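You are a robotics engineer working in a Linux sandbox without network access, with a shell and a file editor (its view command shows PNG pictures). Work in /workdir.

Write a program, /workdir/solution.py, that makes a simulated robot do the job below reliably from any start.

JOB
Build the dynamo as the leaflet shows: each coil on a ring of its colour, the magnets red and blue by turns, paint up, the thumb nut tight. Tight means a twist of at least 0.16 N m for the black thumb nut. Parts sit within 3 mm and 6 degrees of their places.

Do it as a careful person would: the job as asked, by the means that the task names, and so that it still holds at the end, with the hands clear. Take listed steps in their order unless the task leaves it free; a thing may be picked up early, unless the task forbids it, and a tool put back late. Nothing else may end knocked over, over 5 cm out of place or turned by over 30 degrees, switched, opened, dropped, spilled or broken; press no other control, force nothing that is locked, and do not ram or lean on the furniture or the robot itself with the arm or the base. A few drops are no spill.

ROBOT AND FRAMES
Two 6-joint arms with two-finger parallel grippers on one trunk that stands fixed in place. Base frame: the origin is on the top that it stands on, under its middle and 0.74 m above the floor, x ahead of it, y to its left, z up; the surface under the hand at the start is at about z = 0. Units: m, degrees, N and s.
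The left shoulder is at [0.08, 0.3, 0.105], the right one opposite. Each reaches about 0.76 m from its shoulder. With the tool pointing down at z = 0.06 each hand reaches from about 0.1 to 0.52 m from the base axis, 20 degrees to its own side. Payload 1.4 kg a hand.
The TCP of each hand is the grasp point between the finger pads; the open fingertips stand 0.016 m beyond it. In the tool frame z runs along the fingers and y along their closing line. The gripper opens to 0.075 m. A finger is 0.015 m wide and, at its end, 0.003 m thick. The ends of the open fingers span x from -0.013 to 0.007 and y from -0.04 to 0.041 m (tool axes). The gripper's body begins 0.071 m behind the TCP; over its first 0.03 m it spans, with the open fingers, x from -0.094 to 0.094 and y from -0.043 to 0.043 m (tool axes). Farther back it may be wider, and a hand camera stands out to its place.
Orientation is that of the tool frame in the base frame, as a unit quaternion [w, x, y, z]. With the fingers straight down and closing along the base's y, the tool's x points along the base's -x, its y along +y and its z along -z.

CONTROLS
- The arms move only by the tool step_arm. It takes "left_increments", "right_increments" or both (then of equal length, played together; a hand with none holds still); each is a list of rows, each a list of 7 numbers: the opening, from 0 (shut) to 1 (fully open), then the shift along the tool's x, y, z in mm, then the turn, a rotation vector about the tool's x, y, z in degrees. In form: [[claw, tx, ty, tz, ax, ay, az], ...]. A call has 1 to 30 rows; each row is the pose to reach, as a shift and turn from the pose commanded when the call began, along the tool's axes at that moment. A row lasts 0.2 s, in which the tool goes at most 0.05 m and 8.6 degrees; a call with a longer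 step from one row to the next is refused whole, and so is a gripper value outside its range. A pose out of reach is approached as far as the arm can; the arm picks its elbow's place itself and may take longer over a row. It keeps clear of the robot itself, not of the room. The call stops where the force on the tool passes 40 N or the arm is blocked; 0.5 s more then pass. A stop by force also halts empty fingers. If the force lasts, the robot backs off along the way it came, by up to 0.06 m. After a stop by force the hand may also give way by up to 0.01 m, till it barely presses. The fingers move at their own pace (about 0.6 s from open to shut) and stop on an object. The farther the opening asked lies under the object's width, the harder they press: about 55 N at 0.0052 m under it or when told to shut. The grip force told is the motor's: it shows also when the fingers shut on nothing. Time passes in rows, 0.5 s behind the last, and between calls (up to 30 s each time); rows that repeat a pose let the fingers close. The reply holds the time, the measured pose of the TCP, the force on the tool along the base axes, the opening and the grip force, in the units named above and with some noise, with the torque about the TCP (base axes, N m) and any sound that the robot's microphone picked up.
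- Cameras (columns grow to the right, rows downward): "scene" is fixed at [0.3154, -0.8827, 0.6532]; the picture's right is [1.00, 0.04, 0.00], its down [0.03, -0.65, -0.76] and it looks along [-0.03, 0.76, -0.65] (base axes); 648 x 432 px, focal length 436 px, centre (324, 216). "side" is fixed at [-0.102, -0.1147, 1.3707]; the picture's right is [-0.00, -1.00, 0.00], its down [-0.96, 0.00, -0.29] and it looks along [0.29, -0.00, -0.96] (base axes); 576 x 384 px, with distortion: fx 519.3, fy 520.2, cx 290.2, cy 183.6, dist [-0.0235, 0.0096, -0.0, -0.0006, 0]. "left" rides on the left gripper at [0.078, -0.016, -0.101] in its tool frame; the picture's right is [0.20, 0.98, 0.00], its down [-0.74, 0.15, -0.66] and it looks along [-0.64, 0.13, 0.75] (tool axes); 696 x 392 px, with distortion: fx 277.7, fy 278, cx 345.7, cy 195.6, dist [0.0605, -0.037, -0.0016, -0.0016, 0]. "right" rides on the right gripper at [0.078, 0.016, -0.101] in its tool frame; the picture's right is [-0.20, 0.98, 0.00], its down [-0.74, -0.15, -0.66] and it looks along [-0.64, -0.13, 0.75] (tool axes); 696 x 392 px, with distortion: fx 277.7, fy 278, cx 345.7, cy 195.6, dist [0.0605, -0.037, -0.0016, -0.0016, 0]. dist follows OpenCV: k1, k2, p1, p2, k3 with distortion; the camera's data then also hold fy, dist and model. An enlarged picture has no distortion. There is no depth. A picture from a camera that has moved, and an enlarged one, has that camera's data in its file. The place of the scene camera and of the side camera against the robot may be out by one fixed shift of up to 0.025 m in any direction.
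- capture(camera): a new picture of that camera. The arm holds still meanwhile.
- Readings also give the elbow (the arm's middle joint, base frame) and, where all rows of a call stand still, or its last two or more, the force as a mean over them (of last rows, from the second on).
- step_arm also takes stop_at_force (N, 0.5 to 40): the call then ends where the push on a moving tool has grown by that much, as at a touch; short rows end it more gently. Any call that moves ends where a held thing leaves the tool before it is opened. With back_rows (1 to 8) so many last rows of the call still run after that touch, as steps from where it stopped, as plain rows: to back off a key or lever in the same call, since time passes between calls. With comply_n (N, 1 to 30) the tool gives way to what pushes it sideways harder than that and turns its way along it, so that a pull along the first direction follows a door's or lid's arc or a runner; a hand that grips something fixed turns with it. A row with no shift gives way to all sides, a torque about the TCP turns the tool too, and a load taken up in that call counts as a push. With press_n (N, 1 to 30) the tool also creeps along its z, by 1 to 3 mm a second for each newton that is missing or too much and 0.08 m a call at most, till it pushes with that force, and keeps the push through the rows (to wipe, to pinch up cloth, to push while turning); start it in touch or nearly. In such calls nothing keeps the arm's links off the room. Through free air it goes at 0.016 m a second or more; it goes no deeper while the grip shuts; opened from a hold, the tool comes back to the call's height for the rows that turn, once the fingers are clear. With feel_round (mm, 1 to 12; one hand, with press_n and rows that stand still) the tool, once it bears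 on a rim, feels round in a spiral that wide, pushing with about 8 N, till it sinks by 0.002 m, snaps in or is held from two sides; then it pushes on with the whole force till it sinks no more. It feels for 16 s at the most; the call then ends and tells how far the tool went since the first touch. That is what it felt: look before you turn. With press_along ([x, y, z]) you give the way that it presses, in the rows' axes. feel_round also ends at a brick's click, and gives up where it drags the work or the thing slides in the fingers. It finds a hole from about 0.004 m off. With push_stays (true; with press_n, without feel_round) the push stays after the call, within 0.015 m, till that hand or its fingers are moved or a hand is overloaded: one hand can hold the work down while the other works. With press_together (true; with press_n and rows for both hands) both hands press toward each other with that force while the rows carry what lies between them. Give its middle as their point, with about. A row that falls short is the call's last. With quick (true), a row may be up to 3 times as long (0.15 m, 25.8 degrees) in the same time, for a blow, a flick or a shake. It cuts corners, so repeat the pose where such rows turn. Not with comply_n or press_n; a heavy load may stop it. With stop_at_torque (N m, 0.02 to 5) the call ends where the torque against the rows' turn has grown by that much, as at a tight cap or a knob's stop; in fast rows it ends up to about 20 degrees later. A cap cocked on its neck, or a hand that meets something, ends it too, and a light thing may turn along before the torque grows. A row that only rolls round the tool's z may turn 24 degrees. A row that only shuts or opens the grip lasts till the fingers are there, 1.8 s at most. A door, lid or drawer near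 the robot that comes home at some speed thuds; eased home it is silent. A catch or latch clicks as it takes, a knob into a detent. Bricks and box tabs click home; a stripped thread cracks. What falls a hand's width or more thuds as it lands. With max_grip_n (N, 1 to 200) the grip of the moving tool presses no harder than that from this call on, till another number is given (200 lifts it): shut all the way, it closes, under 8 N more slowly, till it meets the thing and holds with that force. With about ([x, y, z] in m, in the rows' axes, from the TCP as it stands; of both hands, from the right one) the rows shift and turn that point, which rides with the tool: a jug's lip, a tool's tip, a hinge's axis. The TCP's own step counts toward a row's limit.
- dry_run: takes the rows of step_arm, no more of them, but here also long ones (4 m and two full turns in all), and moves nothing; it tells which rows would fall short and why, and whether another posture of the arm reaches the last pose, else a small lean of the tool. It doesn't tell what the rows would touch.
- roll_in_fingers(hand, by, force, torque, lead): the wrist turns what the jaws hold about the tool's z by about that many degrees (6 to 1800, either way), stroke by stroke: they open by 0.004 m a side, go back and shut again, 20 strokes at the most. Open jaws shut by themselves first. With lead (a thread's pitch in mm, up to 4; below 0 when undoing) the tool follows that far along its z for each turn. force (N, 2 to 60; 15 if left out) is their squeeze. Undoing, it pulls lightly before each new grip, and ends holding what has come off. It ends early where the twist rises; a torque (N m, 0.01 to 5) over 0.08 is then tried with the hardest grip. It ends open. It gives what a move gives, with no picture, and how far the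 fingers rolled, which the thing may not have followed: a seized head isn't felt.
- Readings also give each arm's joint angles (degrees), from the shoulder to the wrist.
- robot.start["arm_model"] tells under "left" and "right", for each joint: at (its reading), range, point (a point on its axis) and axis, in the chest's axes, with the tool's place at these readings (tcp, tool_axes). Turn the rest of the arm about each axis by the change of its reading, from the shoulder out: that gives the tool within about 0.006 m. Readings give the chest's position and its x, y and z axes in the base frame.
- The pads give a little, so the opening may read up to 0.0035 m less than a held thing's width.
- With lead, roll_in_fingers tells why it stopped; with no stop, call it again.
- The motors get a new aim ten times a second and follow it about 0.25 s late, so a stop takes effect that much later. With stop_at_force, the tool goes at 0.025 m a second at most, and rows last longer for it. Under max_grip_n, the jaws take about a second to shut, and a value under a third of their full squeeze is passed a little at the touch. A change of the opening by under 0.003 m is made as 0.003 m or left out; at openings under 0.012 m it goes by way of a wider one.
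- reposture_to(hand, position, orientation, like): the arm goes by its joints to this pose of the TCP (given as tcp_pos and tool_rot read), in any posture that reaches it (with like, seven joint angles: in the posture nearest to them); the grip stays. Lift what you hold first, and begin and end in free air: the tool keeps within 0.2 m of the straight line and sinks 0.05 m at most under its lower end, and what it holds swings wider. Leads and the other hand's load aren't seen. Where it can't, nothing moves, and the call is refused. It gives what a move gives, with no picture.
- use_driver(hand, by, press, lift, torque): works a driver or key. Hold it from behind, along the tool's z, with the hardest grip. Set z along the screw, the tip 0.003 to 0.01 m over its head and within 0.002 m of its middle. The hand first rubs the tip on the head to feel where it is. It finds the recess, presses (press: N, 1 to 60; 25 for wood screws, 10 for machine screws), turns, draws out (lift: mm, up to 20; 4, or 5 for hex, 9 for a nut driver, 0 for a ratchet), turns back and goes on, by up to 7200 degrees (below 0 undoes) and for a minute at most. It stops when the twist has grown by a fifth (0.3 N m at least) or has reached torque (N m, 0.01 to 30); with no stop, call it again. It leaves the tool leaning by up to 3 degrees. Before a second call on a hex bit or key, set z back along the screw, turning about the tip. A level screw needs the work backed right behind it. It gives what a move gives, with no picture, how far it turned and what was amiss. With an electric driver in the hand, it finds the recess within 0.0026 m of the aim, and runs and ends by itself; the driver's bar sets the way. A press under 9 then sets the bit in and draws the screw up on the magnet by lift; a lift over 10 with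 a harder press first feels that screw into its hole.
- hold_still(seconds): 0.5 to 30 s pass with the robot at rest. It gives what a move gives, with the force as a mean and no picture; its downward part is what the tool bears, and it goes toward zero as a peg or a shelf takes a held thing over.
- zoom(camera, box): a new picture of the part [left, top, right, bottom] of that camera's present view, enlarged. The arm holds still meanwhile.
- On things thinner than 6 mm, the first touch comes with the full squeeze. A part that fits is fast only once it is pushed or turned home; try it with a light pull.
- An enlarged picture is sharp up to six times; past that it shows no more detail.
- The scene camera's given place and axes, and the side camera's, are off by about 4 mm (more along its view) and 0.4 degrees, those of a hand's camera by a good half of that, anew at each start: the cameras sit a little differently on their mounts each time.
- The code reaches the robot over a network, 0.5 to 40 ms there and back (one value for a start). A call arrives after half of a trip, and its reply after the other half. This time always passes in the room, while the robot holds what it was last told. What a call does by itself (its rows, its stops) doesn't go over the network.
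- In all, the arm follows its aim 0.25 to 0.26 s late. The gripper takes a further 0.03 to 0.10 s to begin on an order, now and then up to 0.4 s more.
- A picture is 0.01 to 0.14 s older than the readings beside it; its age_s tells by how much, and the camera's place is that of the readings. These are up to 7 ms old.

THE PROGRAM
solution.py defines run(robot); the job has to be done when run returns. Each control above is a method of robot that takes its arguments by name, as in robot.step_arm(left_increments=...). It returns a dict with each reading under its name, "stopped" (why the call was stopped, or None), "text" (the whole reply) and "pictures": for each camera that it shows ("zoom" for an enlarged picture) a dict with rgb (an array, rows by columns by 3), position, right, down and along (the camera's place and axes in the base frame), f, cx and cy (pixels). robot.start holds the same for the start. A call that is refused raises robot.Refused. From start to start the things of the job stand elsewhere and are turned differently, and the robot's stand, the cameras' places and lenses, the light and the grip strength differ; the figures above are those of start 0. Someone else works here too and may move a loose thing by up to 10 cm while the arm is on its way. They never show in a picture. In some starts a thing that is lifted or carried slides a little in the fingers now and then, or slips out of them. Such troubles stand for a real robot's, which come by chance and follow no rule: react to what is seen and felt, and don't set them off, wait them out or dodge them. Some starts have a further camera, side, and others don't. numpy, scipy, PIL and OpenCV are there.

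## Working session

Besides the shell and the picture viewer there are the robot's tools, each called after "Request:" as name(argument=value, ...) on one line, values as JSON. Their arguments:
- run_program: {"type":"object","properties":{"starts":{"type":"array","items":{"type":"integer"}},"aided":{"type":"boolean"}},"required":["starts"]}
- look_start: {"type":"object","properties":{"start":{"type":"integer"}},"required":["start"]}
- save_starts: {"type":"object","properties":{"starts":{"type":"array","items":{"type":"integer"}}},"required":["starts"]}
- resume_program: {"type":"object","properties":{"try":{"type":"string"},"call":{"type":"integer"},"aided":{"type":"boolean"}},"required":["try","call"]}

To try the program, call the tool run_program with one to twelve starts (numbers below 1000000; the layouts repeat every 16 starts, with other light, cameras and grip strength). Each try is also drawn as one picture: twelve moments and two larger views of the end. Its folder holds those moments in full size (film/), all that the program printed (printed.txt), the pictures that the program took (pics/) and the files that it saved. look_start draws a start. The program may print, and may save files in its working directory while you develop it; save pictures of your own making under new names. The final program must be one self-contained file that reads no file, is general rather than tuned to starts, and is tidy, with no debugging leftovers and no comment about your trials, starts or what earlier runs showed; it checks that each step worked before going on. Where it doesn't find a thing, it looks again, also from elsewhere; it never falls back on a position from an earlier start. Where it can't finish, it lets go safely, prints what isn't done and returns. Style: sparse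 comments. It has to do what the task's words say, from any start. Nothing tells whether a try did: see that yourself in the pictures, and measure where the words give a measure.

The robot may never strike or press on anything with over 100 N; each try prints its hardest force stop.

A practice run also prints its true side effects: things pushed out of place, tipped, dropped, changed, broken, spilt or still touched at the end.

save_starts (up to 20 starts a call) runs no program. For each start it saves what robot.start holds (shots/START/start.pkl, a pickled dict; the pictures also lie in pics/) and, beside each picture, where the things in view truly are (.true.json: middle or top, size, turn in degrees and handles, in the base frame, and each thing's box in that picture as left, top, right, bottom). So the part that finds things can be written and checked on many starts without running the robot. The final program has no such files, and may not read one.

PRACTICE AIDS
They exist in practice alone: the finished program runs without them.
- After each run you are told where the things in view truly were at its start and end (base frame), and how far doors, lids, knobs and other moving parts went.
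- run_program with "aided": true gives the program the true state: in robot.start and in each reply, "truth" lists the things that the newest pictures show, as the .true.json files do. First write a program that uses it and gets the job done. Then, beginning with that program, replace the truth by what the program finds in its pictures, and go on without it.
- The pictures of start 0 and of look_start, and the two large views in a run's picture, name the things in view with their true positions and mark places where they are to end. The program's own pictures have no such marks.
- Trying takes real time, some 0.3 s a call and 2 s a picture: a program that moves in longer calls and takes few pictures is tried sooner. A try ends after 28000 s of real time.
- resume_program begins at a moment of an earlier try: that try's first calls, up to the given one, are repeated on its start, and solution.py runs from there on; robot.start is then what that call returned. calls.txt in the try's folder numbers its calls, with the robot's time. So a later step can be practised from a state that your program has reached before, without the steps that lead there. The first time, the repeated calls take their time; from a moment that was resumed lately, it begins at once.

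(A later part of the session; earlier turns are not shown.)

```bash
cd /workdir; cat p4_bench.py p5_move.py
```

```text
STOCK = {'yellow': 2, 'green': 2, 'white': 2, 'sleeve': 1, 'bearing': 2, 'rotor': 1, 'red': 2, 'blue': 2, 'nut': 1}
COILS, MAGNETS = ('yellow', 'green', 'white'), ('red', 'blue')
REVERSIBLE = COILS + ('sleeve', 'bearing')
HUES = {'yellow': (0.03, 1.25), 'green': (-1.4, 0.3), 'white': (-0.22, -0.37), 'red': (1.2, -0.27),
        'blue': (-1.0, -1.07), 'orange': (0.6, 0.48)}
SEED_TONES = {'sleeve': 'brass', 'bearing': 'dark', 'nut': 'dark', 'rotor': 'orange'}
MAP_X, MAP_Y = np.arange(340.0, 800, 8), np.arange(-720.0, 720, 8)
LEAFLET_WIDTH, LEAFLET_DEPTH, LEAFLET_SLOPE = 420.0, 190.0, 1.4
ROBOT_ZONE = 205.0


class Part:
    """A thing on the table, or one that rides `on` a hand or on another part."""

    def __init__(self, kind, pose, doubt=0.0):
        self.kind, self.shape, self.doubt = kind, SHAPES[kind], doubt
        self.local, self.on = pose, None

    def __str__(self):
        return name_of(self.kind)

    @property
    def pose(self):
        return self.local if self.on is None else self.on.pose @ self.local

    @property
    def place(self):
        return self.pose[:3, 3]

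    @property
    def middle(self):
        return apply(self.pose, UP * (17 if self.kind == 'rotor' else self.shape.height / 2))

    def put(self, pose, on=None):
        self.local, self.on = pose if on is None else inverse(on.pose) @ pose, on

    def solids(self, seen_from=np.eye(4)):
        """The part as upright cylinders, in the frame `seen_from`."""
        pose = inverse(seen_from) @ self.pose
        result = []
        for x, y, radius, foot, top in [(0, 0, self.shape.radius, 0, self.shape.height), *self.shape.solids]:
            x, y, z = apply(pose, (x, y, 0))
            result.append(Solid(x, y, radius, z + foot, z + top))
        return result

    def outline(self, margin=0.0):
        angles = np.arange(0, 360, 15)
        rings = [polar(self.shape.radius + margin, angles, z) for z in (0, self.shape.height)]
        return apply(self.pose, np.vstack(rings))


def name_of(kind):
    return kind + ' coil' * (kind in COILS) + ' magnet' * (kind in MAGNETS)


def level(pose, z=None):
    """The same place and heading, but upright."""
    place = pose[:3, 3] if z is None else (*pose[:2, 3], z)
    return frame(place, about_z(bearing_of(pose[:3, 0])))


def patches(view, tone, z, smallest, largest):
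    """The middles of the patches of a tone whose radius on the level z lies between the limits."""
    mask = (view.mask(tone) & (view.blind == 0)).astype(np.uint8)
    middles = []
    for contour in cv2.findContours(mask, cv2.RETR_LIST, cv2.CHAIN_APPROX_NONE)[0]:
        if len(contour) > 12 and cv2.contourArea(contour, True) < 0:
            hull = view.on_level(cv2.convexHull(contour)[:, 0], z)
            (x, y), radius = cv2.minEnclosingCircle(hull[:, :2].astype(np.float32))
            if smallest < radius < largest and apart((x, y), view.eye) < 2.0 * (view.eye[2] - z):
                middles.append(np.array([x, y, z]))
    return middles


def spot_stator(view):
    """Finds the stator from pairs of opposite rings, even with a camera that is degrees out."""
    shape = SHAPES['stator']
    rings = [ring for colour in COILS for ring in patches(view, colour, PLATE_TOP, 13, 30)]
    guesses = []
    for a, b in combinations(rings, 2):
        scale = apart(a, b) / 108
        if 0.8 < scale < 1.25:
            middle = view.eye + ((a + b) / 2 - view.eye) / scale - PLATE_TOP * UP
            guesses.append(best_shift(view, shape.probes[:2], frame(middle, about_z(bearing_of(a - b))), 3, 1.5))
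    guesses = sorted(guesses, key=lambda guess: -guess[1])[:3]
    fits = [fit(view, shape, pose, (6, 4, 2.5, 1.5, 0.6, 0.5), (10, 5)) for pose, score in guesses if score > 0.2]
    fits = [found for found in fits if found.quality > 0.75 and found.count > 80]
    return max(fits, key=lambda found: found.quality) if fits else None


def spot_parts(view, kind):
    """All parts of a kind that the view shows standing on the table."""
    shape = SHAPES[kind]
    top = shape.height
    found = []
    for middle in patches(view, SEED_TONES.get(kind, kind), top, 0.55 * shape.radius, 1.3 * shape.radius + 12):
        pose, score = best_shift(view, shape.probes, frame(middle - top * UP), 13.5, 1.5)
        if score < 0.3:
            continue
        fitted = find(view, kind, pose, 4, (4, 2) if kind == 'rotor' else (3, 0.5))
        place = view.on_level(view.project(fitted.pose[:3, 3] + top * UP), top) - top * UP
        scale = view.scale_at(place)
        if fitted.quality > (0.55 if scale < 2 else 0.72) and fitted.count > 12:
            part = Part(kind, frame(place, level(fitted.pose)[:3, :3]), 1 / (scale * score * fitted.quality))
            if part.doubt < 1.7 and view.lookup(view.project(part.outline()))[2].mean() > 0.7 and on_wood(view, part):
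                found.append(part)
    return found


def looks_like(view, kind, pose):
    """Whether a coil or a magnet at this pose shows its colour on top, however dim the light is there."""
    if kind not in COILS + MAGNETS:
        return True
    top = polar(11, np.arange(0, 360, 15), SHAPES[kind].height)
    rows, cols, shown = view.lookup(view.project(apply(pose, top)))
    a, b, _ = np.median(view.tones[rows, cols][shown], 0) - view.wood if shown.any() else (0, 0, 0)
    return min(HUES, key=lambda name: apart(HUES[name], (a, b))) == kind


def on_wood(view, part, share=0.5):
    """Whether bare table shows round the part, as it does not round a printed one."""
    ring = polar(part.shape.radius + 9, np.arange(0, 360, 10)) + part.place
    rows, cols, shown = view.lookup(view.project(ring[~hidden(ring, view.eye, part.solids(), 2)]))
    return shown.sum() > 5 and view.mask('wood')[rows, cols][shown].mean() > share


class Calibration:
    """A Kalman filter over the joint offsets of both arms and the stator's x, y and heading."""

    def __init__(self, arms):
        self.arms = arms
        self.stator = None
        self.spread = np.diag(np.append(np.radians([1.5, 1.5, 1.5, 3, 3, 3] * 2), [500, 500, 2]) ** 2)

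    def stator_pose(self):
        return frame((*self.stator[:2], 0), about_z(np.degrees(self.stator[2])))

    def release_stator(self, mm, degrees):
        self.spread[12:, 12:] += np.diag([mm, mm, np.radians(degrees)]) ** 2

    def update(self, arm, view, pose, noise):
        """Takes in a sighting of the stator's foot, or of what says as much; gives its new pose.

        `noise` is for x, y, z, the two tilts and the heading; infinite where the sighting tells nothing.
        """
        own = slice(6 * self.arms.index(arm), 6 * self.arms.index(arm) + 6)
        self.spread[own, own] += np.eye(6) * np.radians(0.06) ** 2
        if self.stator is None:
            self.stator = np.array([*pose[:2, 3], np.radians(wrap(bearing_of(pose[:3, 0]), 60))])
        used = np.isfinite(noise)
        before = state = np.concatenate([each.offsets for each in self.arms] + [self.stator])
        for _ in range(3):
            points, axes, _ = arm.posture(view.pose @ inverse(arm.mount))
            tilt = turn_of(between(UP, pose[:3, 2]))
            heading = wrap(bearing_of(pose[:3, 0]) - np.degrees(self.stator[2]), 60)
            miss = np.array([*(pose[:2, 3] - self.stator[:2]), pose[2, 3], *tilt[:2], np.radians(heading)])[used]
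            slope = np.zeros((6, 15))
            slope[:, own] = np.hstack([np.cross(axes, pose[:3, 3] - points), axes]).T
            slope[[0, 1, 5], [12, 13, 14]] = -1
            slope = slope[used]
            expected = slope @ self.spread @ slope.T + np.diag(np.array(noise)[used]) ** 2
            gain = self.spread @ slope.T @ np.linalg.inv(expected)
            state = before - gain @ (miss - slope @ (state - before))
            self.arms[0].offsets, self.arms[1].offsets, self.stator = state[:6], state[6:12], state[12:]
            pose = arm.aim(view) @ pose
        self.spread -= gain @ slope @ self.spread
        return pose


class Bench:
    """What is known to stand on the table, and how much room it leaves."""

    def __init__(self, arms):
        self.arms = arms
        self.columns = [np.zeros(3)] + [arm.base for arm in arms]
        self.parts = []
        self.stator = None
        self.last_seen = {}
        self.suspect = None
        self.front = np.full(len(MAP_Y), 2000.0)
        self.ring_votes = np.zeros((len(PEGS), len(COILS)))

    def read_rings(self, view):
        self.ring_votes += [[likeness(view, [[Probe(colour, 18.4, PLATE_TOP, ALL, x, y)]], self.stator.pose,
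                                      np.zeros((1, 3)))[0] for colour in COILS] for x, y, _ in PEGS]

    def rings(self):
        """Each peg with the colour of its ring; there are two rings of each colour."""
        pegs, columns = linear_sum_assignment(-np.tile(self.ring_votes, 2))
        return [(PEGS[peg], COILS[column % 3]) for peg, column in zip(pegs, columns)]

    def other(self, arm):
        return self.arms[1 - self.arms.index(arm)]

    def loose(self, *kinds):
        return [part for part in self.parts if part.on is None and part.kind in (kinds or STOCK)]

    def add(self, kind, pose, on):
        self.parts.append(Part(kind, pose))
        self.parts[-1].put(pose, on)
        return self.parts[-1]

    def lose(self, part):
        self.last_seen[part.kind] = part.middle
        self.parts.remove(part)

    def missing(self):
        return [kind for kind, count in STOCK.items() if sum(part.kind == kind for part in self.parts) < count]

    def take_in(self, views):
        """Adds the loose parts that the views show, and moves those that are seen elsewhere."""
        seen = [part for view in views for kind in STOCK for part in spot_parts(view, kind)
                if self.in_work_area(part.place, part.shape.radius)]
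        suspect = self.suspect
        if suspect is not None:
            # It seemed upright from afar but not from close by, so it may be leaning on something.
            seen = [part for part in seen if part.kind != suspect.kind or apart(part.place, suspect.place) > 12]
        kept = []
        for part in sorted(seen, key=lambda part: part.doubt):
            if all(apart(part.place, other.place) > part.shape.radius + other.shape.radius for other in kept):
                kept.append(part)
        for kind, count in STOCK.items():
            fresh = [part for part in kept if part.kind == kind]
            stale = self.loose(kind)
            for old in list(stale):
                same = [part for part in fresh if apart(part.place, old.place) < old.shape.radius + 15]
                if same:
                    old.put(same[0].pose)
                    fresh.remove(same[0])
                    stale.remove(old)
            for old in stale:
                if any(self.bare(view, old.place) for view in views):
                    self.lose(old)
            self.parts += fresh[:count - sum(part.kind == kind for part in self.parts)]

    def strangers(self, view, kind):
        """Places on the table where the view shows the kind's tone, but no part is known."""
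        radius, height = SHAPES[kind][:2]
        places = []
        for place in patches(view, SEED_TONES.get(kind, kind), height, 0.4 * radius, 1.3 * radius + 15):
            known = [(part.place, part.shape.radius + 12) for part in self.parts] + [(each, 30) for each in places]
            if (self.in_work_area(place) and all(apart(place, other) > size for other, size in known)
                    and on_wood(view, Part(kind, frame(place * (1, 1, 0))), 0.3)):
                places.append(place)
        return sorted(places, key=lambda place: apart(place, view.eye))[:4]

    def spot_fallen(self, views, kind, near):
        """A part that lies near the place, on the table or on other things. A doubt under 1 is a sure find."""
        for view in views:
            for part in self.parts:
                view.explain(part.outline(4), [SKINS[part.kind].tones[0], 'orange'] + ['dim'] * (part.kind != 'rotor'))
            for peg, colour in self.rings():
                for radius, tone in ((25, SKINS[colour].tones[0]), (13, 'gold')):
                    view.explain(apply(self.stator.pose, polar(radius, np.arange(0, 360, 15), PLATE_TOP) + peg), [tone])
        bodies = np.array([part.solids()[0] for part in self.parts + [self.stator]])
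        pose, score = locate_fallen(views, kind, near * (1, 1, 0), bodies)
        part = Part(kind, pose, SKINS[kind].least / max(score, 1e-3))
        if part.doubt < 1.6 and (self.in_work_area(part.middle) or apart(part.middle, self.stator.place) < 95):
            return part
        return None

    def in_work_area(self, place, radius=8.0):
        taken = [(self.stator.place, 82 + radius), ((0, 0), 55)] + [(arm.base, 70) for arm in self.arms]
        return (place[0] > -30 and -680 < place[1] < 640 and all(apart(place, other) > size for other, size in taken)
                and min(self.behind_front(place + (0, y, 0), 0) for y in (-25, 0, 25)) < 10)

    @staticmethod
    def bare(view, place):
        rows, cols, shown = view.lookup(view.project(polar(9, np.arange(0, 360, 30), 5) + place))
        return shown.all() and view.mask('wood')[rows, cols].all() and view.mask('-brass')[rows, cols].all()

    def map_leaflet(self, views):
        """Finds for each y how far ahead the table is free: up to a leaflet, or to the wall behind it."""
        cells = np.stack([*np.meshgrid(MAP_X, MAP_Y), np.zeros((len(MAP_Y), len(MAP_X)))], -1)
        free, paper = np.zeros((2, *cells.shape[:2]), np.uint8)
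        for view in views:
            rows, cols, shown = view.lookup(view.project(cells))
            shown &= np.linalg.norm(cells - view.eye, axis=-1) < 2.2 * view.eye[2]
            free |= cv2.morphologyEx((shown & view.mask('wood')[rows, cols]).astype(np.uint8), cv2.MORPH_OPEN,
                                     np.ones((3, 3)))
            paper |= shown & view.mask('paper')[rows, cols]
        paper[np.linalg.norm(cells - self.stator.place, axis=-1) < 90] = 0
        paper = cv2.morphologyEx(paper & (1 - free), cv2.MORPH_CLOSE, np.ones((3, 3)))
        sheets = cv2.morphologyEx(paper, cv2.MORPH_OPEN, np.ones((11, 2)))
        self.front = np.where(sheets.any(1), MAP_X[sheets.argmax(1)] - 4, 2000.0)
        # Print and shadows hide some of the leaflet, so its whole width is laid where it fits best.
        fits = cv2.boxFilter(paper - 2.0 * free, -1, (12, round(LEAFLET_WIDTH / 8)), anchor=(0, -1),
                             borderType=cv2.BORDER_CONSTANT)
        best = fits.max(0)
        peaks = np.flatnonzero((best > max(0.5 * best.max(), 0.2)) & (best >= np.append(best[1:], 0) - 0.01))
        if len(peaks):
            edge, middles = MAP_X[peaks[0]] - 4, MAP_Y[fits[:, peaks[0]] > best[peaks[0]] - 0.03]
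            beside = abs(MAP_Y - np.clip(MAP_Y, middles[0], middles[-1])) > LEAFLET_WIDTH / 2
            self.front = np.minimum(self.front, edge + LEAFLET_DEPTH * beside)

    def behind_front(self, points, margin):
        front = minimum_filter1d(self.front, 1 + 2 * round(margin / 8))
        return points[..., 0] + margin - np.interp(points[..., 1], MAP_Y, front)

    def things(self, without=()):
        """What stands on the table as upright cylinders: x, y, radius, foot, top."""
        standing = [part for part in self.parts + [self.stator]
                    if part is not None and part not in without and not isinstance(part.on, Arm)]
        return np.array([solid for part in standing for solid in part.solids()], float).reshape(-1, 5)

    def parked_arm(self, arm):
        """The other arm in its parking pose, as upright cylinders."""
        other = self.other(arm)
        wrist = apply(other.home, (-43, 0, -100))
        posts = [(*(other.base + (wrist - other.base) * share)[:2], 55, 0, 500) for share in (0, 0.3, 0.6)]
        return np.array(posts + [(*apply(other.home, (x, 0, -80))[:2], 65, 0, 500) for x in (-50, 0, 50)], float)

    def posts(self, arm, without=()):
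        return np.vstack([self.parked_arm(arm), self.things(without)])

    def headroom(self, points, margin, posts, floor=0.0):
        """How far the points could sink before they come within `margin` of something below."""
        tops = ((gaps(points, posts) < margin) * posts[:, 4]).max(1, initial=0)
        slope = np.clip(self.behind_front(points, 2 * margin + 8) * LEAFLET_SLOPE, floor, 290)
        return (points[:, 2] - np.maximum(tops, slope)).min()

    def beyond_robot(self, place):
        """The place, moved ahead till a hand there is well clear of the mast and the arms' bases."""
        x, y, z = place
        for column in self.columns:
            x = max(x, column[0] + np.sqrt(max(ROBOT_ZONE ** 2 - (y - column[1]) ** 2, 0)))
        return np.array([x, y, z])

    def sidestep(self, place):
        """A small shift away from the mast or an arm's base, for a hand that is close to one."""
        column = min(self.columns, key=lambda column: apart(column, place))
        return polar(10.0 * (apart(column, place) < 160), bearing_of(place - column))

    def free_spots(self, part, arms):
        """Places on the table with room for the part, the handiest for these arms first."""
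        spots = grid(480, 15) + (480, 0, 0)
        room = gaps(spots, self.posts(arms[0], [part])).min(1)
        room = np.minimum(room, -self.behind_front(spots, 40)) - part.shape.radius
        strain = sum(np.maximum(abs(np.linalg.norm((spots - arm.base)[:, :2], axis=1) - 320) - 80, 0) for arm in arms)
        costs = strain + 6 * np.maximum(45 - room, 0) + 0.1 * np.linalg.norm(spots - part.place, axis=1)
        costs += np.maximum(190 - spots[:, 0], 0)
        costs[(room < 15) | (spots[:, 0] < 110 + part.shape.radius)] = np.inf
        return spots[np.argsort(costs)[:min(40, np.isfinite(costs).sum())]]

    def solids_round(self, part, pose):
        others = [other for other in self.parts + [self.stator] if other is not part
                  and not isinstance(other.on, Arm) and apart(other.place, pose[:3, 3]) < 200]
        return [solid for other in others for solid in other.solids(pose)]
# How high above a part's foot the fingertips take it, how wide it is there, how the hand may lean
# when it mounts the part, and the opening with which the fingertips can press on the part's top.
Hold = namedtuple('Hold', 'bite width leans straddle')
HOLDS = {'sleeve': Hold(9, 18, (0, 8, 16), 13), 'bearing': Hold(2.8, 30, (0, 8), 19),
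         'rotor': Hold(11, 42, (0, 8, 16), 33), 'nut': Hold(4.5, 32, (0,), 19),
         **dict.fromkeys(COILS, Hold(4, 36, (0, 8, 16), 24)), **dict.fromkeys(MAGNETS, Hold(8.5, 25, (0, 8), 13))}
LEANS, ROLLS, SIDEWAYS = range(-32, 39, 7), range(-110, 111, 10), (-90, -80, 80, 90)


def pinching(arm, point, roll, lean):
    axes = pointing_down(bearing_of(point - arm.base) + roll, lean)
    return frame(point - 11 * axes[:, 2], axes)


def tip_depth(lean):
    return 5 * np.cos(np.radians(lean)) + 7 * abs(np.sin(np.radians(lean)))


def width_between(part, tool):
    """How wide the part is between the fingers."""
    return part.shape.height if abs(part.pose[:3, 2] @ tool[:3, 1]) > 0.7 else HOLDS[part.kind].width


def landing_cost(part, tilt):
    """Let go at this tilt, a part falls upright, on its side or upside down: ever more work is left."""
    tilt = abs(wrap(tilt, 180 if part.kind in REVERSIBLE else 360))
    beyond = min(tilt, 180 - tilt) - np.degrees(np.arctan2(part.shape.radius, part.shape.height / 2))
    rest = 90 if beyond > 0 else 180 * round(tilt / 180)
    return rest / 6 + abs(tilt - rest) / 6 + max(18 - abs(beyond), 0) / 2


def carrying(part, tool, goal):
    """The pose of the tool, turned as little as can be from `tool`, that brings the held part to the goal."""
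    axes = between(tool[:3, :3] @ part.local[:3, 2], goal[:3, 2]) @ tool[:3, :3]
    return frame(goal[:3, 3] - axes @ part.local[:3, 3], axes)


class Mover:
    """Plans grasps and takes the hands about, one at a time, while the other arm is parked."""

    def __init__(self, robot, bench):
        self.robot, self.bench, self.arms = robot, bench, bench.arms
        self.caution = 0.0
        self.dead_ends = []

    def travel(self, arm, goal):
        self.park(self.bench.other(arm))
        arm.parked = False
        self.move(arm, goal)

    def park(self, arm):
        if not arm.parked:
            self.move(arm, arm.home)
            arm.parked = True

    def way_out(self, arm, stance):
        place = self.bench.beyond_robot(arm.pose_at(stance)[:3, 3])
        return np.array([bearing_of(place - arm.base), apart(place, arm.base), *stance[2:]])

    def routes(self, arm, first, last):
        """Chains of stances from the first to the last: the straight one, then detours."""
        def leg(a, b, timing=1.0, bulge=0.0):
            span = abs(b - a)
            shares = np.linspace(0, 1, int(max(span[0] / 2, span[1] / 14, span[3] / 5)) + 2)
            stances = a + (b - a) * shares[:, None]
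            stances[:, 3] = a[3] + (b - a)[3] * (shares ** timing if timing > 0 else 1 - (1 - shares) ** -timing)
            stances[:, 1] += bulge * np.sin(np.pi * shares)
            return stances

        if (abs(last - first)[[0, 1, 3]] < (6, 35, 25)).all():
            yield leg(first, last)
            return
        out, back = self.way_out(arm, first), self.way_out(arm, last)
        for timing, bulge in ((1, 0), (3, 0), (-3, 0), (1, -70), (1, 70)):
            middle = [self.way_out(arm, stance) for stance in leg(out, back, timing, bulge)]
            yield np.vstack([leg(first, out), middle, leg(back, last)])

    def route(self, arm, goal):
        """A chain of poses to the goal, no higher than the things on the way need."""
        first, last = arm.stance(arm.tool), arm.stance(goal)
        points = np.vstack([hand_points(round(width)) for width in (arm.width, max(arm.opening, arm.width))])
        if arm.load is not None:
            rings = [arm.load.outline(-inset) for inset in range(0, int(arm.load.shape.radius), 14)]
            points = np.vstack([points, apply(inverse(arm.tool), np.vstack(rings))])
        things, parked = self.bench.things(), self.bench.parked_arm(arm)
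        floor = 19.0 if apart(goal[:3, 3], arm.tool[:3, 3]) > 40 else 0.0
        options = []
        for stances in self.routes(arm, first, last):
            clouds = [apply(arm.pose_at(stance), points) for stance in stances]
            rooms = np.array([self.bench.headroom(cloud, 10, things, floor) for cloud in clouds])
            heights = stances[:, 2] + np.maximum(11 + min(self.caution, 24) - rooms, 0)
            overlap = max(10 - min(gaps(cloud, parked).min() for cloud in clouds), 0)
            options.append((heights.max() + 10 * overlap + 15 * len(options), stances, heights))
            if not overlap and heights.max() < max(first[2], last[2], 125) + 1:
                break
        _, stances, heights = min(options, key=lambda option: option[0])
        way = np.append(0, np.cumsum(np.linalg.norm(np.diff(stances[:, [0, 1, 3]] * (6, 1, 1), axis=0), axis=1)))
        stances[:, 2] = (np.minimum(heights, 190) - 0.7 * abs(way[:, None] - way)).max(1)
        return [arm.within_reach(arm.pose_at(stance)) for stance in stances] + [goal]

    def move(self, arm, goal):
        goal = arm.within_reach(goal)
        arm.follow(self.route(arm, goal))
        arm.check_hold()
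        if arm.stopped:
            self.caution += 8
        if arm.stopped or np.linalg.norm(arm.tool[:3, 3] - goal[:3, 3]) > 20:
            raise self.dead_end(arm, goal, f'the {arm.name} arm did not get through')

    def dead_end(self, arm, pose, reason):
        """Notes a pose that failed, so that the next plan prefers another."""
        self.dead_ends.append((arm, pose))
        return Trouble(reason)

    def grasp_cost(self, arm, pose, width, rise, posts):
        """How tight it is for the joints and among the other things; infinite if it cannot be done."""
        spare = min(arm.spare(pose), arm.spare(raised(pose, rise)))
        if spare > 2.5:
            points = apply(raised(pose, 5), hand_points(width + 12))
            failures = sum(each is arm and apart(goal[:3, 3], pose[:3, 3]) < 25
                           and np.linalg.norm(turn_of(inverse(goal) @ pose)) < 0.5 for each, goal in self.dead_ends)
            for margin, cost in ((14, 0), (9, 1.5), (5, 4), (2, 10)):
                if self.bench.headroom(points, margin, posts) > 0:
                    return cost + max(7 - spare, 0) / 2 + 6 * failures
        return np.inf

    def best_grasp(self, arm, foot, part, lean, rise=20.0, near_roll=0.0, rolls=ROLLS):
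        """The best way round for the hand to hold the part upright at `foot`, as cost and pose."""
        hold, posts = HOLDS[part.kind], self.bench.posts(arm, [part])
        options = []
        for roll in rolls:
            pose = pinching(arm, foot + UP * (hold.bite + tip_depth(lean)), roll, lean)
            rolling = (abs(roll) + abs(roll - near_roll)) / 120
            options.append((self.grasp_cost(arm, pose, hold.width, rise, posts) + rolling, pose))
        least, best = np.inf, None
        for cost, pose in sorted(options, key=lambda option: option[0]):
            if cost < least:
                cost += self.crowding(arm, pose)
            if cost < least:
                least, best = cost, pose
        return least, best

    def turnovers(self, part):
        """Ways to take a fallen part and tip it by leaning the hand: cost, arm, grasp and last lean."""
        axis, middle = part.pose[:3, 2], part.middle
        options = []
        for high in (False, True):
            for arm in self.arms:
                posts = self.bench.posts(arm, [part])
                for roll, lean in product(range(-120, 121, 6), LEANS):
                    held = pinching(arm, middle, roll, lean)[:3, :3].T @ axis
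                    by_faces = abs(held[1]) > 0.7
                    skew = np.hypot(held[0], held[2]) if by_faces else abs(held[1])
                    if skew > 0.35:
                        continue
                    lift = 3 + (0.5 * part.shape.radius if by_faces else 0.35 * part.shape.height * abs(axis[2]))
                    z = max(middle[2] + high * lift, tip_depth(lean) + 1.5)
                    grasp = pinching(arm, np.append(middle[:2], z), roll, lean)
                    cost = self.grasp_cost(arm, grasp, width_between(part, grasp), 30, posts) + 15 * skew + 6 * high
                    options += [(cost + landing_cost(part, angle(pointing_down(0, last) @ held, UP))
                                 + (abs(lean) + abs(last)) / 15, arm, grasp, last) for last in LEANS if cost < np.inf]
            options.sort(key=lambda option: option[0])
            if options and options[0][0] < 16:
                break
        return options

    def crowding(self, arm, pose):
        """The cost of coming near the robot's own body, from a dry run to the pose and ever wider round it."""
        if self.bench.beyond_robot(pose[:3, 3])[0] <= pose[0, 3]:
            return 0.0
        way = self.route(arm, arm.within_reach(raised(pose, 35)))
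        trials = [(np.inf, each) for each in [arm.tool, *way[::-1 - len(way) // 11][::-1], pose]]
        for play, cost in ((5, 15), (11, 4), (19, 1.5)):
            trials += [(cost, frame(shift) @ pose) for shift in polar(play, np.arange(0, 360, 72))]
        costs, poses = zip(*trials)
        other = self.bench.other(arm)
        reply = self.robot.dry_run(**{arm.name + '_increments': arm.rows(poses),
                                      other.name + '_increments': other.rows([other.home] * len(poses))})
        return max((costs[int(row) - 1] for row in re.findall(r'fall short: row (\d+)', reply['text'])), default=0.0)
```

```bash
cd /workdir; cat p6_look.py
```

```text
STATOR_NOISE = (0.5, 0.5, 0.5, 0.003, 0.003, 0.003)
ROTOR_NOISE = (1.0, 1.0, 0.7, 0.025, 0.025, np.inf)
HEIGHT_NOISE = (np.inf, np.inf, 0.8, np.inf, np.inf, np.inf)

# Rounds of looks over the table: how far out the hand is, a shift of its headings, and its roll.
SWEEPS = ((290, -14, -90), (290, 0, 90), (360, -22, -90), (360, -8, 90), (240, 8, 90))


class Looker(Mover):
    """Finds things with the hand cameras, and calibrates the arms on what it sees."""

    def __init__(self, robot):
        self.right, self.left = arms = [Arm(robot, 'right'), Arm(robot, 'left')]
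        super().__init__(robot, Bench(arms))
        self.calibration = Calibration(arms)

    @property
    def stator(self):
        return self.bench.stator

    @property
    def builder(self):
        return min(self.arms, key=lambda arm: apart(arm.base, self.stator.place))

    def lookouts(self, arm, radius, shift, roll):
        """Poses from which the arm's camera covers its half of the table. None goes near the left wall."""
        for heading in np.array((-35, -8, 19, 46) if arm is self.right else (-58, -31, -4, 23)) + shift:
            pose = arm.pose_at((heading, radius, 150, roll, 0, 0))
            if pose[1, 3] < (160 if self.stator is None else max(self.stator.place[1] + 340, 160)):
                yield frame(self.bench.beyond_robot(pose[:3, 3]), pose[:3, :3])

    def survey(self):
        views = []
        for arm in self.arms:
            for sweep in SWEEPS[1:] + SWEEPS[:1]:
                for pose in self.lookouts(arm, *sweep):
                    arm.opening = 14.0 if arm.tips_found else FULL_WIDTH
                    self.travel(arm, pose)
                    arm.find_fingertips()
                    view = arm.look()
                    views.append((arm, view))
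                    found = spot_stator(view)
                    if found:
                        self.note_stator(arm, view, found.pose)
                if self.stator is not None:
                    break
            else:
                raise GiveUp('the stator was not found')
            arm.wood = np.median([view.wood for each, view in views if each is arm], 0)
            for roll in (45, -45):
                self.look_over(arm, self.stator.place, roll)
                view = arm.look(self.stator.outline(25))
                found = spot_stator(view)
                if found:
                    self.note_stator(arm, view, found.pose)
                    self.bench.read_rings(view)
            views.append((arm, arm.look()))
        for arm, view in views:
            arm.aim(view)
        views = [view for _, view in views]
        self.bench.map_leaflet(views)
        self.bench.take_in(views)

    def look_over(self, arm, place, roll=0.0):
        """Takes the hand high, to where its camera has a clear view of the place."""
        heading = bearing_of(place - arm.base)
        spot = place - polar(15, heading + roll)
        spot = arm.base + polar(np.clip(apart(spot, arm.base), 230, 350), bearing_of(spot - arm.base))
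        spot = self.bench.beyond_robot(spot)
        if apart(spot, place) > 60:
            roll = roll / 3
        arm.opening = FULL_WIDTH if arm.load is None else 0.0
        self.travel(arm, arm.upright(np.array([*spot[:2], 135]), roll))

    def nearer_arm(self, place):
        return min(self.arms, key=lambda arm: apart(arm.base, place) + 60 * arm.parked)

    def glance(self, arm, kind):
        """Looks round, and closer at what may be a part of this kind; gives the view and those places."""
        view = arm.look()
        places = self.bench.strangers(view, kind)
        rim = polar(SHAPES[kind].radius + 25, np.arange(0, 360, 45))
        self.bench.take_in([view] + [arm.look(rim + place) for place in places])
        return view, places

    def clues(self, kind):
        """Places where a missing part may be: where it was last, then wherever its colour shows."""
        if kind in self.bench.last_seen:
            yield self.bench.last_seen[kind]
        places = []
        for sweep in SWEEPS:
            done = len(places)
            for arm in sorted(self.arms, key=lambda arm: arm.parked):
                for pose in self.lookouts(arm, *sweep):
                    arm.opening = 14.0
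                    self.travel(arm, pose)
                    for place in self.glance(arm, kind)[1]:
                        if all(apart(place, other) > 45 for other in places):
                            places.append(place)
                    if kind not in self.bench.missing():
                        return
            yield from places[done:]
        yield self.stator.place

    def examine(self, kind, near):
        """Looks at a place from three sides, till the part is seen standing; else gives one that has fallen."""
        for _ in range(2):
            arm, views = self.nearer_arm(near), []
            for roll in (0, 60, -60):
                self.look_over(arm, near, roll)
                views.append(self.glance(arm, kind)[0])
                if kind not in self.bench.missing():
                    return None
            fallen = self.bench.spot_fallen(views, kind, near)
            if fallen is None or apart(fallen.middle, near) < 30:
                break
            near = fallen.middle
        return fallen

    def note_stator(self, arm, view, pose):
        pose = self.calibration.update(arm, view, pose, STATOR_NOISE)
        if self.stator is None:
            self.bench.stator = Part('stator', np.eye(4))
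        self.stator.put(self.calibration.stator_pose())
        slip = wrap(bearing_of(self.stator.pose[:3, 0]) - bearing_of(pose[:3, 0]))
        return pose @ frame(axes=about_z(60 * round(slip / 60)))

    def fit_wheel(self, arm, wheel, span, covering):
        held = arm.load
        view = arm.look(np.vstack([wheel.outline(span)] + ([] if held is None else [held.outline()])))
        if held is not None:
            arm.mask_hand(view, 0.0)
            found = fit(view, held.shape, held.pose, (1, 0.6, 0.5), (1, 1))
            if found.quality < 0.7 or np.linalg.norm((found.pose - held.pose)[:2, 3]) > 0.7:
                self.look_in_hand(arm)
            arm.mask_hand(view)
            view.cover(held.outline(1))
        solids = self.bench.solids_round(wheel, wheel.pose)
        solids += [solid for part in covering for solid in part.solids(wheel.pose)]
        found = fit(view, wheel.shape, wheel.pose, (4, 2.5, 1.5, 0.6, 0.5), (3, 1.5), solids)
        for search, within in ((locate_wheel, span), (locate, 7)):
            if found.quality < 0.88:
                found = better(found, search(view, wheel.shape, wheel.pose, within, (3, 1.5), solids))
        # The rotor has play on the shaft and tips toward its heavier side.
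        for axis in polar(np.radians(2.5), np.arange(0, 360, 60)):
            if found.quality < 0.8 and wheel is not self.stator:
                tipped = frame(wheel.place, turn(axis) @ level(wheel.pose)[:3, :3])
                found = better(found, locate(view, wheel.shape, tipped, 4, (3, 1.5), solids))
        return view, found

    def sight(self, arm, wheel, covering=()):
        """Where the stator or the mounted rotor is, as this hand sees it now. Checks the held part too."""
        for span in (7, 110):
            view, found = self.fit_wheel(arm, wheel, span, covering)
            if found.quality > 0.7 and found.count > 50:
                break
        else:
            raise Trouble(f'the {wheel} is not where it was')
        if np.linalg.norm((found.pose - wheel.pose)[:2, 3]) > 8:
            self.calibration.release_stator(50, 20)
        if wheel is self.stator:
            return self.note_stator(arm, view, found.pose)
        drop = frame(-wheel.local[2, 3] * UP)
        pose = self.calibration.update(arm, view, found.pose @ drop, ROTOR_NOISE) @ inverse(drop)
        self.stator.put(self.calibration.stator_pose())
        wheel.put(frame(wheel.place, pose[:3, :3]), wheel.on)
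        return pose

    def seat_pose(self, arm, kind, seat, filled=False):
        """The seat as this hand sees it. The rotor hides its own seat, so that one is reckoned."""
        pose = seat.on.pose @ frame(seat.place)
        if kind == 'rotor':
            return pose
        return self.sight(arm, seat.on, [Part(kind, pose)] * filled) @ frame(seat.place)

    def close_look(self, arm, part):
        """Finds exactly where a loose part stands."""
        view = arm.look(part.outline(14))
        found = find(view, part.kind, part.pose, 16, (4, 1.0), self.bench.solids_round(part, part.pose))
        if found.quality < 0.72 or not looks_like(view, part.kind, found.pose):
            self.bench.lose(part)
            self.bench.suspect = part
            raise Trouble(f'the {part} is not where it was')
        part.put(level(self.calibration.update(arm, view, found.pose, HEIGHT_NOISE)))

    def look_in_hand(self, arm):
        part = arm.load
        view = arm.look(part.outline(8))
        if part.kind != 'rotor':
            arm.mask_hand(view, 0.0)
        found = Fit(part.pose)
        for tilt in (0, 12, -12, 24, -24):
            guess = arm.tool @ frame(axes=turn([0, np.radians(tilt), 0])) @ part.local
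            found = better(found, find(view, part.kind, guess, 8, (2, 3)))
            if found.quality > 0.8:
                break
        if found.quality < 0.65:
            raise Trouble(f'the {part} has shifted in the fingers')
        part.put(found.pose, arm)

    def see_in_seat(self, arm, kind, seat):
        """The pose of a part of this kind relative to the seat, or None if there is none near it."""
        target = self.seat_pose(arm, kind, seat, True)
        sample = Part(kind, target)
        view = arm.look(sample.outline(8))
        if kind in MAGNETS + ('nut',):
            height = height_over(view, *(('dark', 15.5) if kind == 'nut' else (kind, 12.5)), target)
            return None if height is None else frame(UP * height)
        solids = self.bench.solids_round(sample, target)
        found = Fit(target)
        for height in (0, 6):
            found = better(found, find(view, kind, raised(target, height), 4, (4, 5), solids))
            if found.quality > 0.85:
                break
        if found.quality > 0.65 and looks_like(view, kind, found.pose):
            return inverse(target) @ found.pose
        return None
```

```bash
cd /workdir; cat p7_job.py
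```

```text
# Where a part belongs on another, the height at which it starts to go in, and how far above its
# place the fingers have to let it go.
Seat = namedtuple('Seat', 'on place entry short', defaults=(0.0,))
ROTOR_FOOT, NUT_FOOT = 36.0, 64.0
# The thread's pitch, and twists in N m. A reading of TIGHT leaves 0.16 well covered after the wrist's friction.
PITCH, SNUG, TIGHT = 1.5, 0.08, 0.27
GRIP_FORCE, PUSH_FORCE = 30.0, 14.0
HOVER, AIM = 5.0, 0.7


class Job(Looker):
    def __init__(self, robot):
        super().__init__(robot)
        self.rescues = []
        self.nut_tight = False

    def pick(self, arm, part, lean, near_roll):
        hold = HOLDS[part.kind]
        rise = max(solid.top for solid in part.solids()) - part.place[2] - hold.bite + 12
        arm.opening = hold.width + 13
        for _ in range(4):
            _, grasp = self.best_grasp(arm, part.place, part, lean, near_roll=near_roll)
            if grasp is None:
                raise Trouble(f'there is no way to take the {part}')
            self.travel(arm, raised(grasp, rise))
            arm.find_fingertips()
            before = part.place
            self.close_look(arm, part)
            if apart(before, part.place) < 7:
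                break
        self.close_on(arm, part, frame(part.place - before) @ grasp, rise)
        self.look_in_hand(arm)

    def close_on(self, arm, part, grasp, rise):
        arm.follow([arm.within_reach(raised(grasp, rise - 6)), raised(grasp, 2)], 15.0, stop_at_force=22)
        if arm.stopped and arm.tool[2, 3] > grasp[2, 3] + 4:
            raise self.dead_end(arm, grasp, f'the fingers met something beside the {part}')
        arm.settle(grasp)
        arm.grip(0.0, GRIP_FORCE)
        if not -4.5 < arm.width - width_between(part, grasp) < 1.5:
            raise self.dead_end(arm, grasp, f'the fingers missed the {part}')
        arm.take(part)

    def let_go(self, arm):
        part = arm.load
        arm.load = None
        part.put(part.pose)
        arm.grip(width_between(part, arm.tool) + 10)
        arm.follow([arm.within_reach(raised(arm.tool, 32))], 20.0)

    def plan(self, part, seat):
        """The arm and the lean with which the part can be both taken and mounted, and the hand's pose at the seat."""
        options = []
        for lean in HOLDS[part.kind].leans:
            for arm in self.arms:
                if part.kind == 'nut' and arm is not self.builder and apart(arm.base, seat.on.place) > 395:
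                    continue
                there, place = self.best_grasp(arm, apply(seat.on.pose, seat.place), part, lean,
                                               seat.entry - seat.place[2] + HOVER + 1)
                if place is not None:
                    here, _ = self.best_grasp(arm, part.place, part, lean)
                    options.append((here + there + lean / 4, arm, lean, place))
            options.sort(key=lambda option: option[0])
            if options and options[0][0] < 3 + lean / 4:
                break
        return options[0][1:] if options and options[0][0] < 14 else None

    def free_place(self, arm, part, lean, rolls=ROLLS):
        """A spot where the arm nearer to the stator takes the part with ease, and this hand's pose there."""
        options = []
        for spot in self.bench.free_spots(part, [self.builder, self.builder, arm]):
            cost, down = self.best_grasp(arm, spot, part, lean, rolls=rolls)
            cost += self.best_grasp(self.builder, spot, part, 0)[0] + len(options) / 10
            if cost < np.inf:
                options.append((cost, spot, down))
            if cost < 2:
                break
        return min(options, key=lambda option: option[0])[1:] if options else None

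    def set_down(self, arm, spot, down):
        """Lowers the held part to the table, upright or not, and lets go."""
        part = arm.load
        if angle(down[:3, :3] @ part.local[:3, 2], UP) < 12:
            down = carrying(part, down, frame(spot))
        change = frame(axes=down[:3, :3]) @ inverse(arm.tool)
        lowest = np.append(apply(change, part.middle)[:2], apply(change, part.outline())[:, 2].min())
        down = frame(spot - lowest, down[:3, :3])
        self.travel(arm, raised(down, 14))
        arm.follow([raised(down, -3)], 5.0, stop_at_force=PUSH_FORCE)
        arm.check_hold()
        self.let_go(arm)
        if angle(part.pose[:3, 2], UP) < 12:
            part.put(level(part.pose, 0))
        else:
            self.bench.lose(part)

    def hand_over(self, part):
        options = []
        for lean in (0, 10, -12, 20, -22, 30, -32, 38):
            options += [(self.best_grasp(arm, part.place, part, lean)[0] + abs(lean) / 5, arm, lean)
                        for arm in self.arms]
            cost, arm, lean = min(options, key=lambda option: option[0])
            if cost < 5:
                break
        place = self.free_place(arm, part, lean) if cost < np.inf else None
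        if place is None:
            self.bench.lose(part)
            raise Trouble(f'the {part} is out of reach')
        self.pick(arm, part, lean, arm.stance(place[1])[3])
        self.set_down(arm, *place)

    def turn_over(self, part):
        """Takes a fallen part from where it lies and puts it on the table, upright or nearer to that."""
        place_for = lru_cache(None)(lambda arm, lean: self.free_place(arm, part, lean, SIDEWAYS))
        for _, arm, grasp, lean in self.turnovers(part):
            if place_for(arm, lean) and self.crowding(arm, grasp) < 10:
                break
        else:
            raise Trouble(f'there is no way to take the fallen {part}')
        arm.opening = width_between(part, grasp) + 15
        self.travel(arm, raised(grasp, 38))
        self.close_on(arm, part, grasp, 38)
        self.bench.parts.append(part)
        self.set_down(arm, *place_for(arm, lean))

    def recover(self, kind):
        """Searches for a missing part, and stands it up if it has fallen. A doubtful find is tried last."""
        while kind in self.bench.missing():
            finds = []
            for place in self.clues(kind):
                fallen = self.examine(kind, place)
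                self.bench.suspect = None
                if kind not in self.bench.missing():
                    return
                if fallen and self.worth_a_try(fallen):
                    finds.append(fallen)
                    if fallen.doubt < 1:
                        break
            if not finds or kind not in self.bench.missing():
                return
            fallen = min(finds, key=lambda part: part.doubt)
            self.rescues.append((kind, fallen.middle))
            self.turn_over(fallen)

    def worth_a_try(self, fallen):
        tries = [place for kind, place in self.rescues if kind == fallen.kind]
        return len(tries) < 12 and sum(apart(place, fallen.middle) < 4 for place in tries) < 2

    def fetch(self, kind, seat):
        """Takes a part of this kind into a hand that can mount it; gives the arm and its pose at the seat."""
        self.recover(kind)
        if not self.bench.loose(kind):
            raise GiveUp(f'the {name_of(kind)} was not found')
        part = min(self.bench.loose(kind), key=lambda part: apart(part.place, self.stator.place))
        plan = self.plan(part, seat)
        if plan is None:
            self.hand_over(part)
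            plan = self.plan(part, seat)
        if plan is None:
            raise Trouble(f'there is no way to mount the {name_of(kind)}')
        arm, lean, tool = plan
        if kind == 'rotor':
            self.rehearse(arm, seat, tool)
        self.pick(arm, part, lean, arm.stance(tool)[3])
        return arm, tool

    def rehearse(self, arm, seat, tool):
        """Sights the seat with the empty hand, from where the part will be lined up."""
        tool = arm.within_reach(raised(tool, seat.entry - seat.place[2] + HOVER))
        arm.opening = FULL_WIDTH
        self.travel(arm, tool)
        for _ in range(2):
            arm.creep(tool)
            self.sight(arm, seat.on)

    def line_up(self, arm, seat):
        """Centres the held part just over its seat; gives the seat's pose as the hand sees it."""
        part = arm.load
        height = seat.entry - seat.place[2] + HOVER
        for count in range(8):
            target = self.seat_pose(arm, part.kind, seat)
            miss = (inverse(target) @ part.pose)[:3, 3] - UP * height
            tilt = angle(target[:3, 2], part.pose[:3, 2])
            if tilt > 11:
                raise Trouble(f'the {part} has tilted in the fingers')
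            if count and np.hypot(*miss[:2]) < AIM + 0.07 * count and tilt < 1.2 and abs(miss[2]) < 3:
                break
            goal = target @ frame(UP * height + (miss * 0.15 if count else 0))
            arm.creep(carrying(part, arm.tool, goal if tilt > 0.8 else frame(goal[:3, 3], part.pose[:3, :3])))
        return target

    def insert(self, arm, seat, tool):
        part = arm.load
        over = raised(seat.on.pose @ frame(seat.place), seat.entry - seat.place[2] + HOVER + 4)
        self.travel(arm, carrying(part, tool, over))
        self.look_in_hand(arm)
        if not any(self.push_in(arm, seat, self.line_up(arm, seat), attempt > 0) for attempt in range(3)):
            raise Trouble(f'the {part} does not go in')
        if part.kind == 'nut':
            # A first turn, so that the thread holds the nut when the fingers open.
            centre = arm.tool[:3, 3]
            arm.follow([arm.upright(centre, arm.roll_range(centre)[0])])

    def push_in(self, arm, seat, target, feel):
        """Lowers the held part into its seat; tells whether it went in."""
        part = arm.load
        up = target[:3, 2]

        def height():
            return (part.place - target[:3, 3]) @ up

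        def over(mm):
            return frame(target[:3, 3] + up * mm - part.place) @ arm.tool

        entry = seat.entry - seat.place[2]
        arm.follow([over(height() - 1.5), over(seat.short - 3)], 5.0, stop_at_force=PUSH_FORCE)
        arm.check_hold()
        if height() > seat.short + 2 and (feel or part.kind == 'rotor'):
            arm.stay(2, press_n=8, feel_round=4, press_along=(arm.tool[:3, :3].T @ -up).tolist())
            arm.follow([raised(arm.tool, seat.short - 3 - height())], 5.0, stop_at_force=PUSH_FORCE)
            arm.check_hold()
        if height() < max(seat.short + 2, entry - 7) and (part.kind != 'rotor' or height() < 3):
            return True
        arm.follow([raised(arm.tool, entry + HOVER + 2 - height())], 10.0)
        arm.check_hold()
        return False

    def tamp(self, arm, kind, seat):
        """Presses on a part that stands too high in its seat, with a fingertip on either side of its axis."""
        sample = Part(kind, seat.on.pose @ frame(seat.place))
        top = max(solid.top for solid in sample.solids()) - sample.place[2]
        axes = between(arm.tool[:3, 2], -UP) @ arm.tool[:3, :3]

        def pressing(target, height):
            return arm.within_reach(frame(target[:3, 3] + UP * (top + TIP + height), axes))

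        arm.opening = HOLDS[kind].straddle
        height = seat.entry - seat.place[2] - top + 6 if kind in ('bearing', 'sleeve') else 14
        self.travel(arm, pressing(sample.pose, height))
        for _ in range(2):
            target = self.seat_pose(arm, kind, seat, True)
            arm.creep(pressing(target, height))
        arm.follow([pressing(target, -3)], 5.0, stop_at_force=PUSH_FORCE)
        arm.follow([pressing(target, height + 4)], 15.0)
        arm.grip(50.0)

    def screw_down(self, arm, seat, height):
        """Runs the nut down in quick, light strokes, then tightens it slowly with a hard grip."""
        lift = UP * (TIP + 6)
        centre = apply(seat.on.pose, seat.place) + lift
        low, high = arm.roll_range(centre)
        arm.opening = 43.0
        self.travel(arm, arm.upright(centre + UP * 20, np.clip(arm.stance(arm.tool)[3], low, high)))
        to_go, snug, self.nut_tight = (height + 3) / PITCH * 360, False, False
        while to_go > -300 and not self.nut_tight:
            slow = snug or to_go <= 0
            first = min(high, 20) if slow else high
            arm.follow([arm.upright(np.append(centre[:2], arm.tool[2, 3]), first)])
            centre = self.seat_pose(arm, 'nut', seat, True)[:3, 3] + lift
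            arm.follow([arm.upright(centre, first)], 10.0, stop_at_force=PUSH_FORCE)
            arm.grip(0.0, 60 if slow else 10)
            if abs(arm.width - 31) > 3.5:
                raise Trouble('the nut is not on the shaft')
            if slow:
                self.nut_tight = self.tighten(arm, min(first - low, 44))
                snug = arm.torque[2] > 2 * SNUG
            else:
                arm.twist(centre, low, stop_at_torque=SNUG)
                snug = arm.stopped is not None
            to_go -= max(first - arm.stance(arm.tool)[3], 20)
            arm.grip(43.0)
        arm.follow([arm.within_reach(raised(arm.tool, 32))], 20.0)
        if not self.nut_tight:
            raise Trouble('the nut does not get tight')

    @staticmethod
    def tighten(arm, degrees):
        """Turns the gripped nut in small steps; tells whether two in a row met the full twist."""
        before = 0.0
        for _ in range(int(degrees // 4)):
            arm.send([[0, 0, 0, 0, 0, 0, roll] for roll in (2, 4, 4)])
            if min(before, arm.torque[2]) > TIGHT:
                return True
            before = arm.torque[2]
        return False

    def seated(self, arm, kind, seat):
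        """The pose of the part that sits in the seat, or None. One that sticks is pressed home."""
        play = 2 if kind == 'rotor' else 1
        for _ in range(3):
            pose = self.see_in_seat(arm, kind, seat)
            if pose is None or apart(pose[:3, 3], (0, 0)) > 3.5 * play:
                return None
            if pose[2, 3] < 2 * play and angle(pose[:3, 2], UP) < 3 and (kind != 'nut' or self.nut_tight):
                return seat.on.pose @ frame(seat.place, level(pose)[:3, :3])
            if kind == 'nut':
                self.screw_down(arm, seat, pose[2, 3])
            else:
                self.tamp(arm, kind, seat)
        return None

    def free_hand(self):
        """Lifts the working hand clear, and sets down what it still holds."""
        arm = min(self.arms, key=lambda arm: arm.parked)
        arm.stay()
        if arm.load is not None and not arm.holds():
            self.bench.lose(arm.load)
            arm.load = None
        if arm.load is None:
            arm.grip(arm.width + 12)
        aside = frame(self.bench.sidestep(arm.tool[:3, 3])) @ arm.tool
        arm.follow([aside, arm.within_reach(raised(aside, max(100 - aside[2, 3], 15)))], 20.0)
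        if arm.load is not None:
            lean = np.clip(-np.degrees(np.arcsin(arm.load.local[0, 2])), LEANS[0], LEANS[-1])
            place = self.free_place(arm, arm.load, lean) or self.free_place(arm, arm.load, 0)
            if place is None:
                raise GiveUp(f'there is no free place for the {arm.load}')
            self.set_down(arm, *place)

    def mount(self, kind, seat):
        tried, self.dead_ends = False, []
        for attempt in range(8):
            try:
                pose = None
                if attempt:
                    self.free_hand()
                if tried:
                    arm = self.builder
                    self.look_over(arm, seat.on.place, 45 * (attempt % 3 - 1))
                    pose = self.seated(arm, kind, seat)
                if pose is None:
                    arm, tool = self.fetch(kind, seat)
                    tried, part = True, arm.load
                    self.insert(arm, seat, tool)
                    self.let_go(arm)
                    self.bench.lose(part)
                    if kind == 'rotor':
                        self.look_over(arm, seat.on.place)
                    pose = self.seated(arm, kind, seat)
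                if pose is not None:
                    return self.bench.add(kind, pose, seat.on)
            except (Trouble, self.robot.Refused) as trouble:
                print(f'Trying again: {trouble}.')
        raise GiveUp(f'the {name_of(kind)} could not be mounted')

    def persist(self, step, *arguments):
        for attempt in range(3):
            try:
                if attempt:
                    self.free_hand()
                return step(*arguments)
            except (Trouble, self.robot.Refused) as trouble:
                print(f'Trying again: {trouble}.')
        raise GiveUp('the arms do not get about')

    def build(self):
        self.persist(self.survey)
        for kind in STOCK:
            self.persist(self.recover, kind)
        for peg, colour in self.bench.rings():
            self.mount(colour, Seat(self.stator, peg + UP * PLATE_TOP, PEG_TOP))
        self.mount('sleeve', Seat(self.stator, UP * PLATE_TOP, SHAFT_TOP))
        self.mount('bearing', Seat(self.stator, UP * ROTOR_FOOT, SHAFT_TOP))
        rotor = self.mount('rotor', Seat(self.stator, UP * ROTOR_FOOT, SHAFT_TOP))
        self.mount('bearing', Seat(rotor, UP * 19, SHAFT_TOP - ROTOR_FOOT, 5.0))
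        # Opposite pockets in turn, to keep the rotor in balance.
        for index in (0, 2, 1, 3):
            self.mount(MAGNETS[index % 2], Seat(rotor, POCKETS[index] + UP * DISC_TOP, POCKET_TOP))
        self.mount('nut', Seat(rotor, UP * (NUT_FOOT - ROTOR_FOOT), SHAFT_TOP - ROTOR_FOOT, 7.6))

    def left_to_do(self):
        mounted = [part.kind for part in self.bench.parts if isinstance(part.on, Part)]
        return ', '.join(f'{name_of(kind)} ({count - mounted.count(kind)})'
                         for kind, count in STOCK.items() if mounted.count(kind) < count)

    def clear_hands(self):
        for attempt in range(3):
            try:
                if attempt or self.left_to_do():
                    self.free_hand()
                for arm in self.arms:
                    self.park(arm)
                return
            except (Trouble, GiveUp, self.robot.Refused) as trouble:
                print(f'While clearing the hands: {trouble}.')


def run(robot):
    job = Job(robot)
    try:
        job.build()
        print('The dynamo is built.')
    except GiveUp as reason:
        print(f'Not finished, as {reason}. Not mounted: {job.left_to_do()}.')
    finally:
        job.clear_hands()
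```

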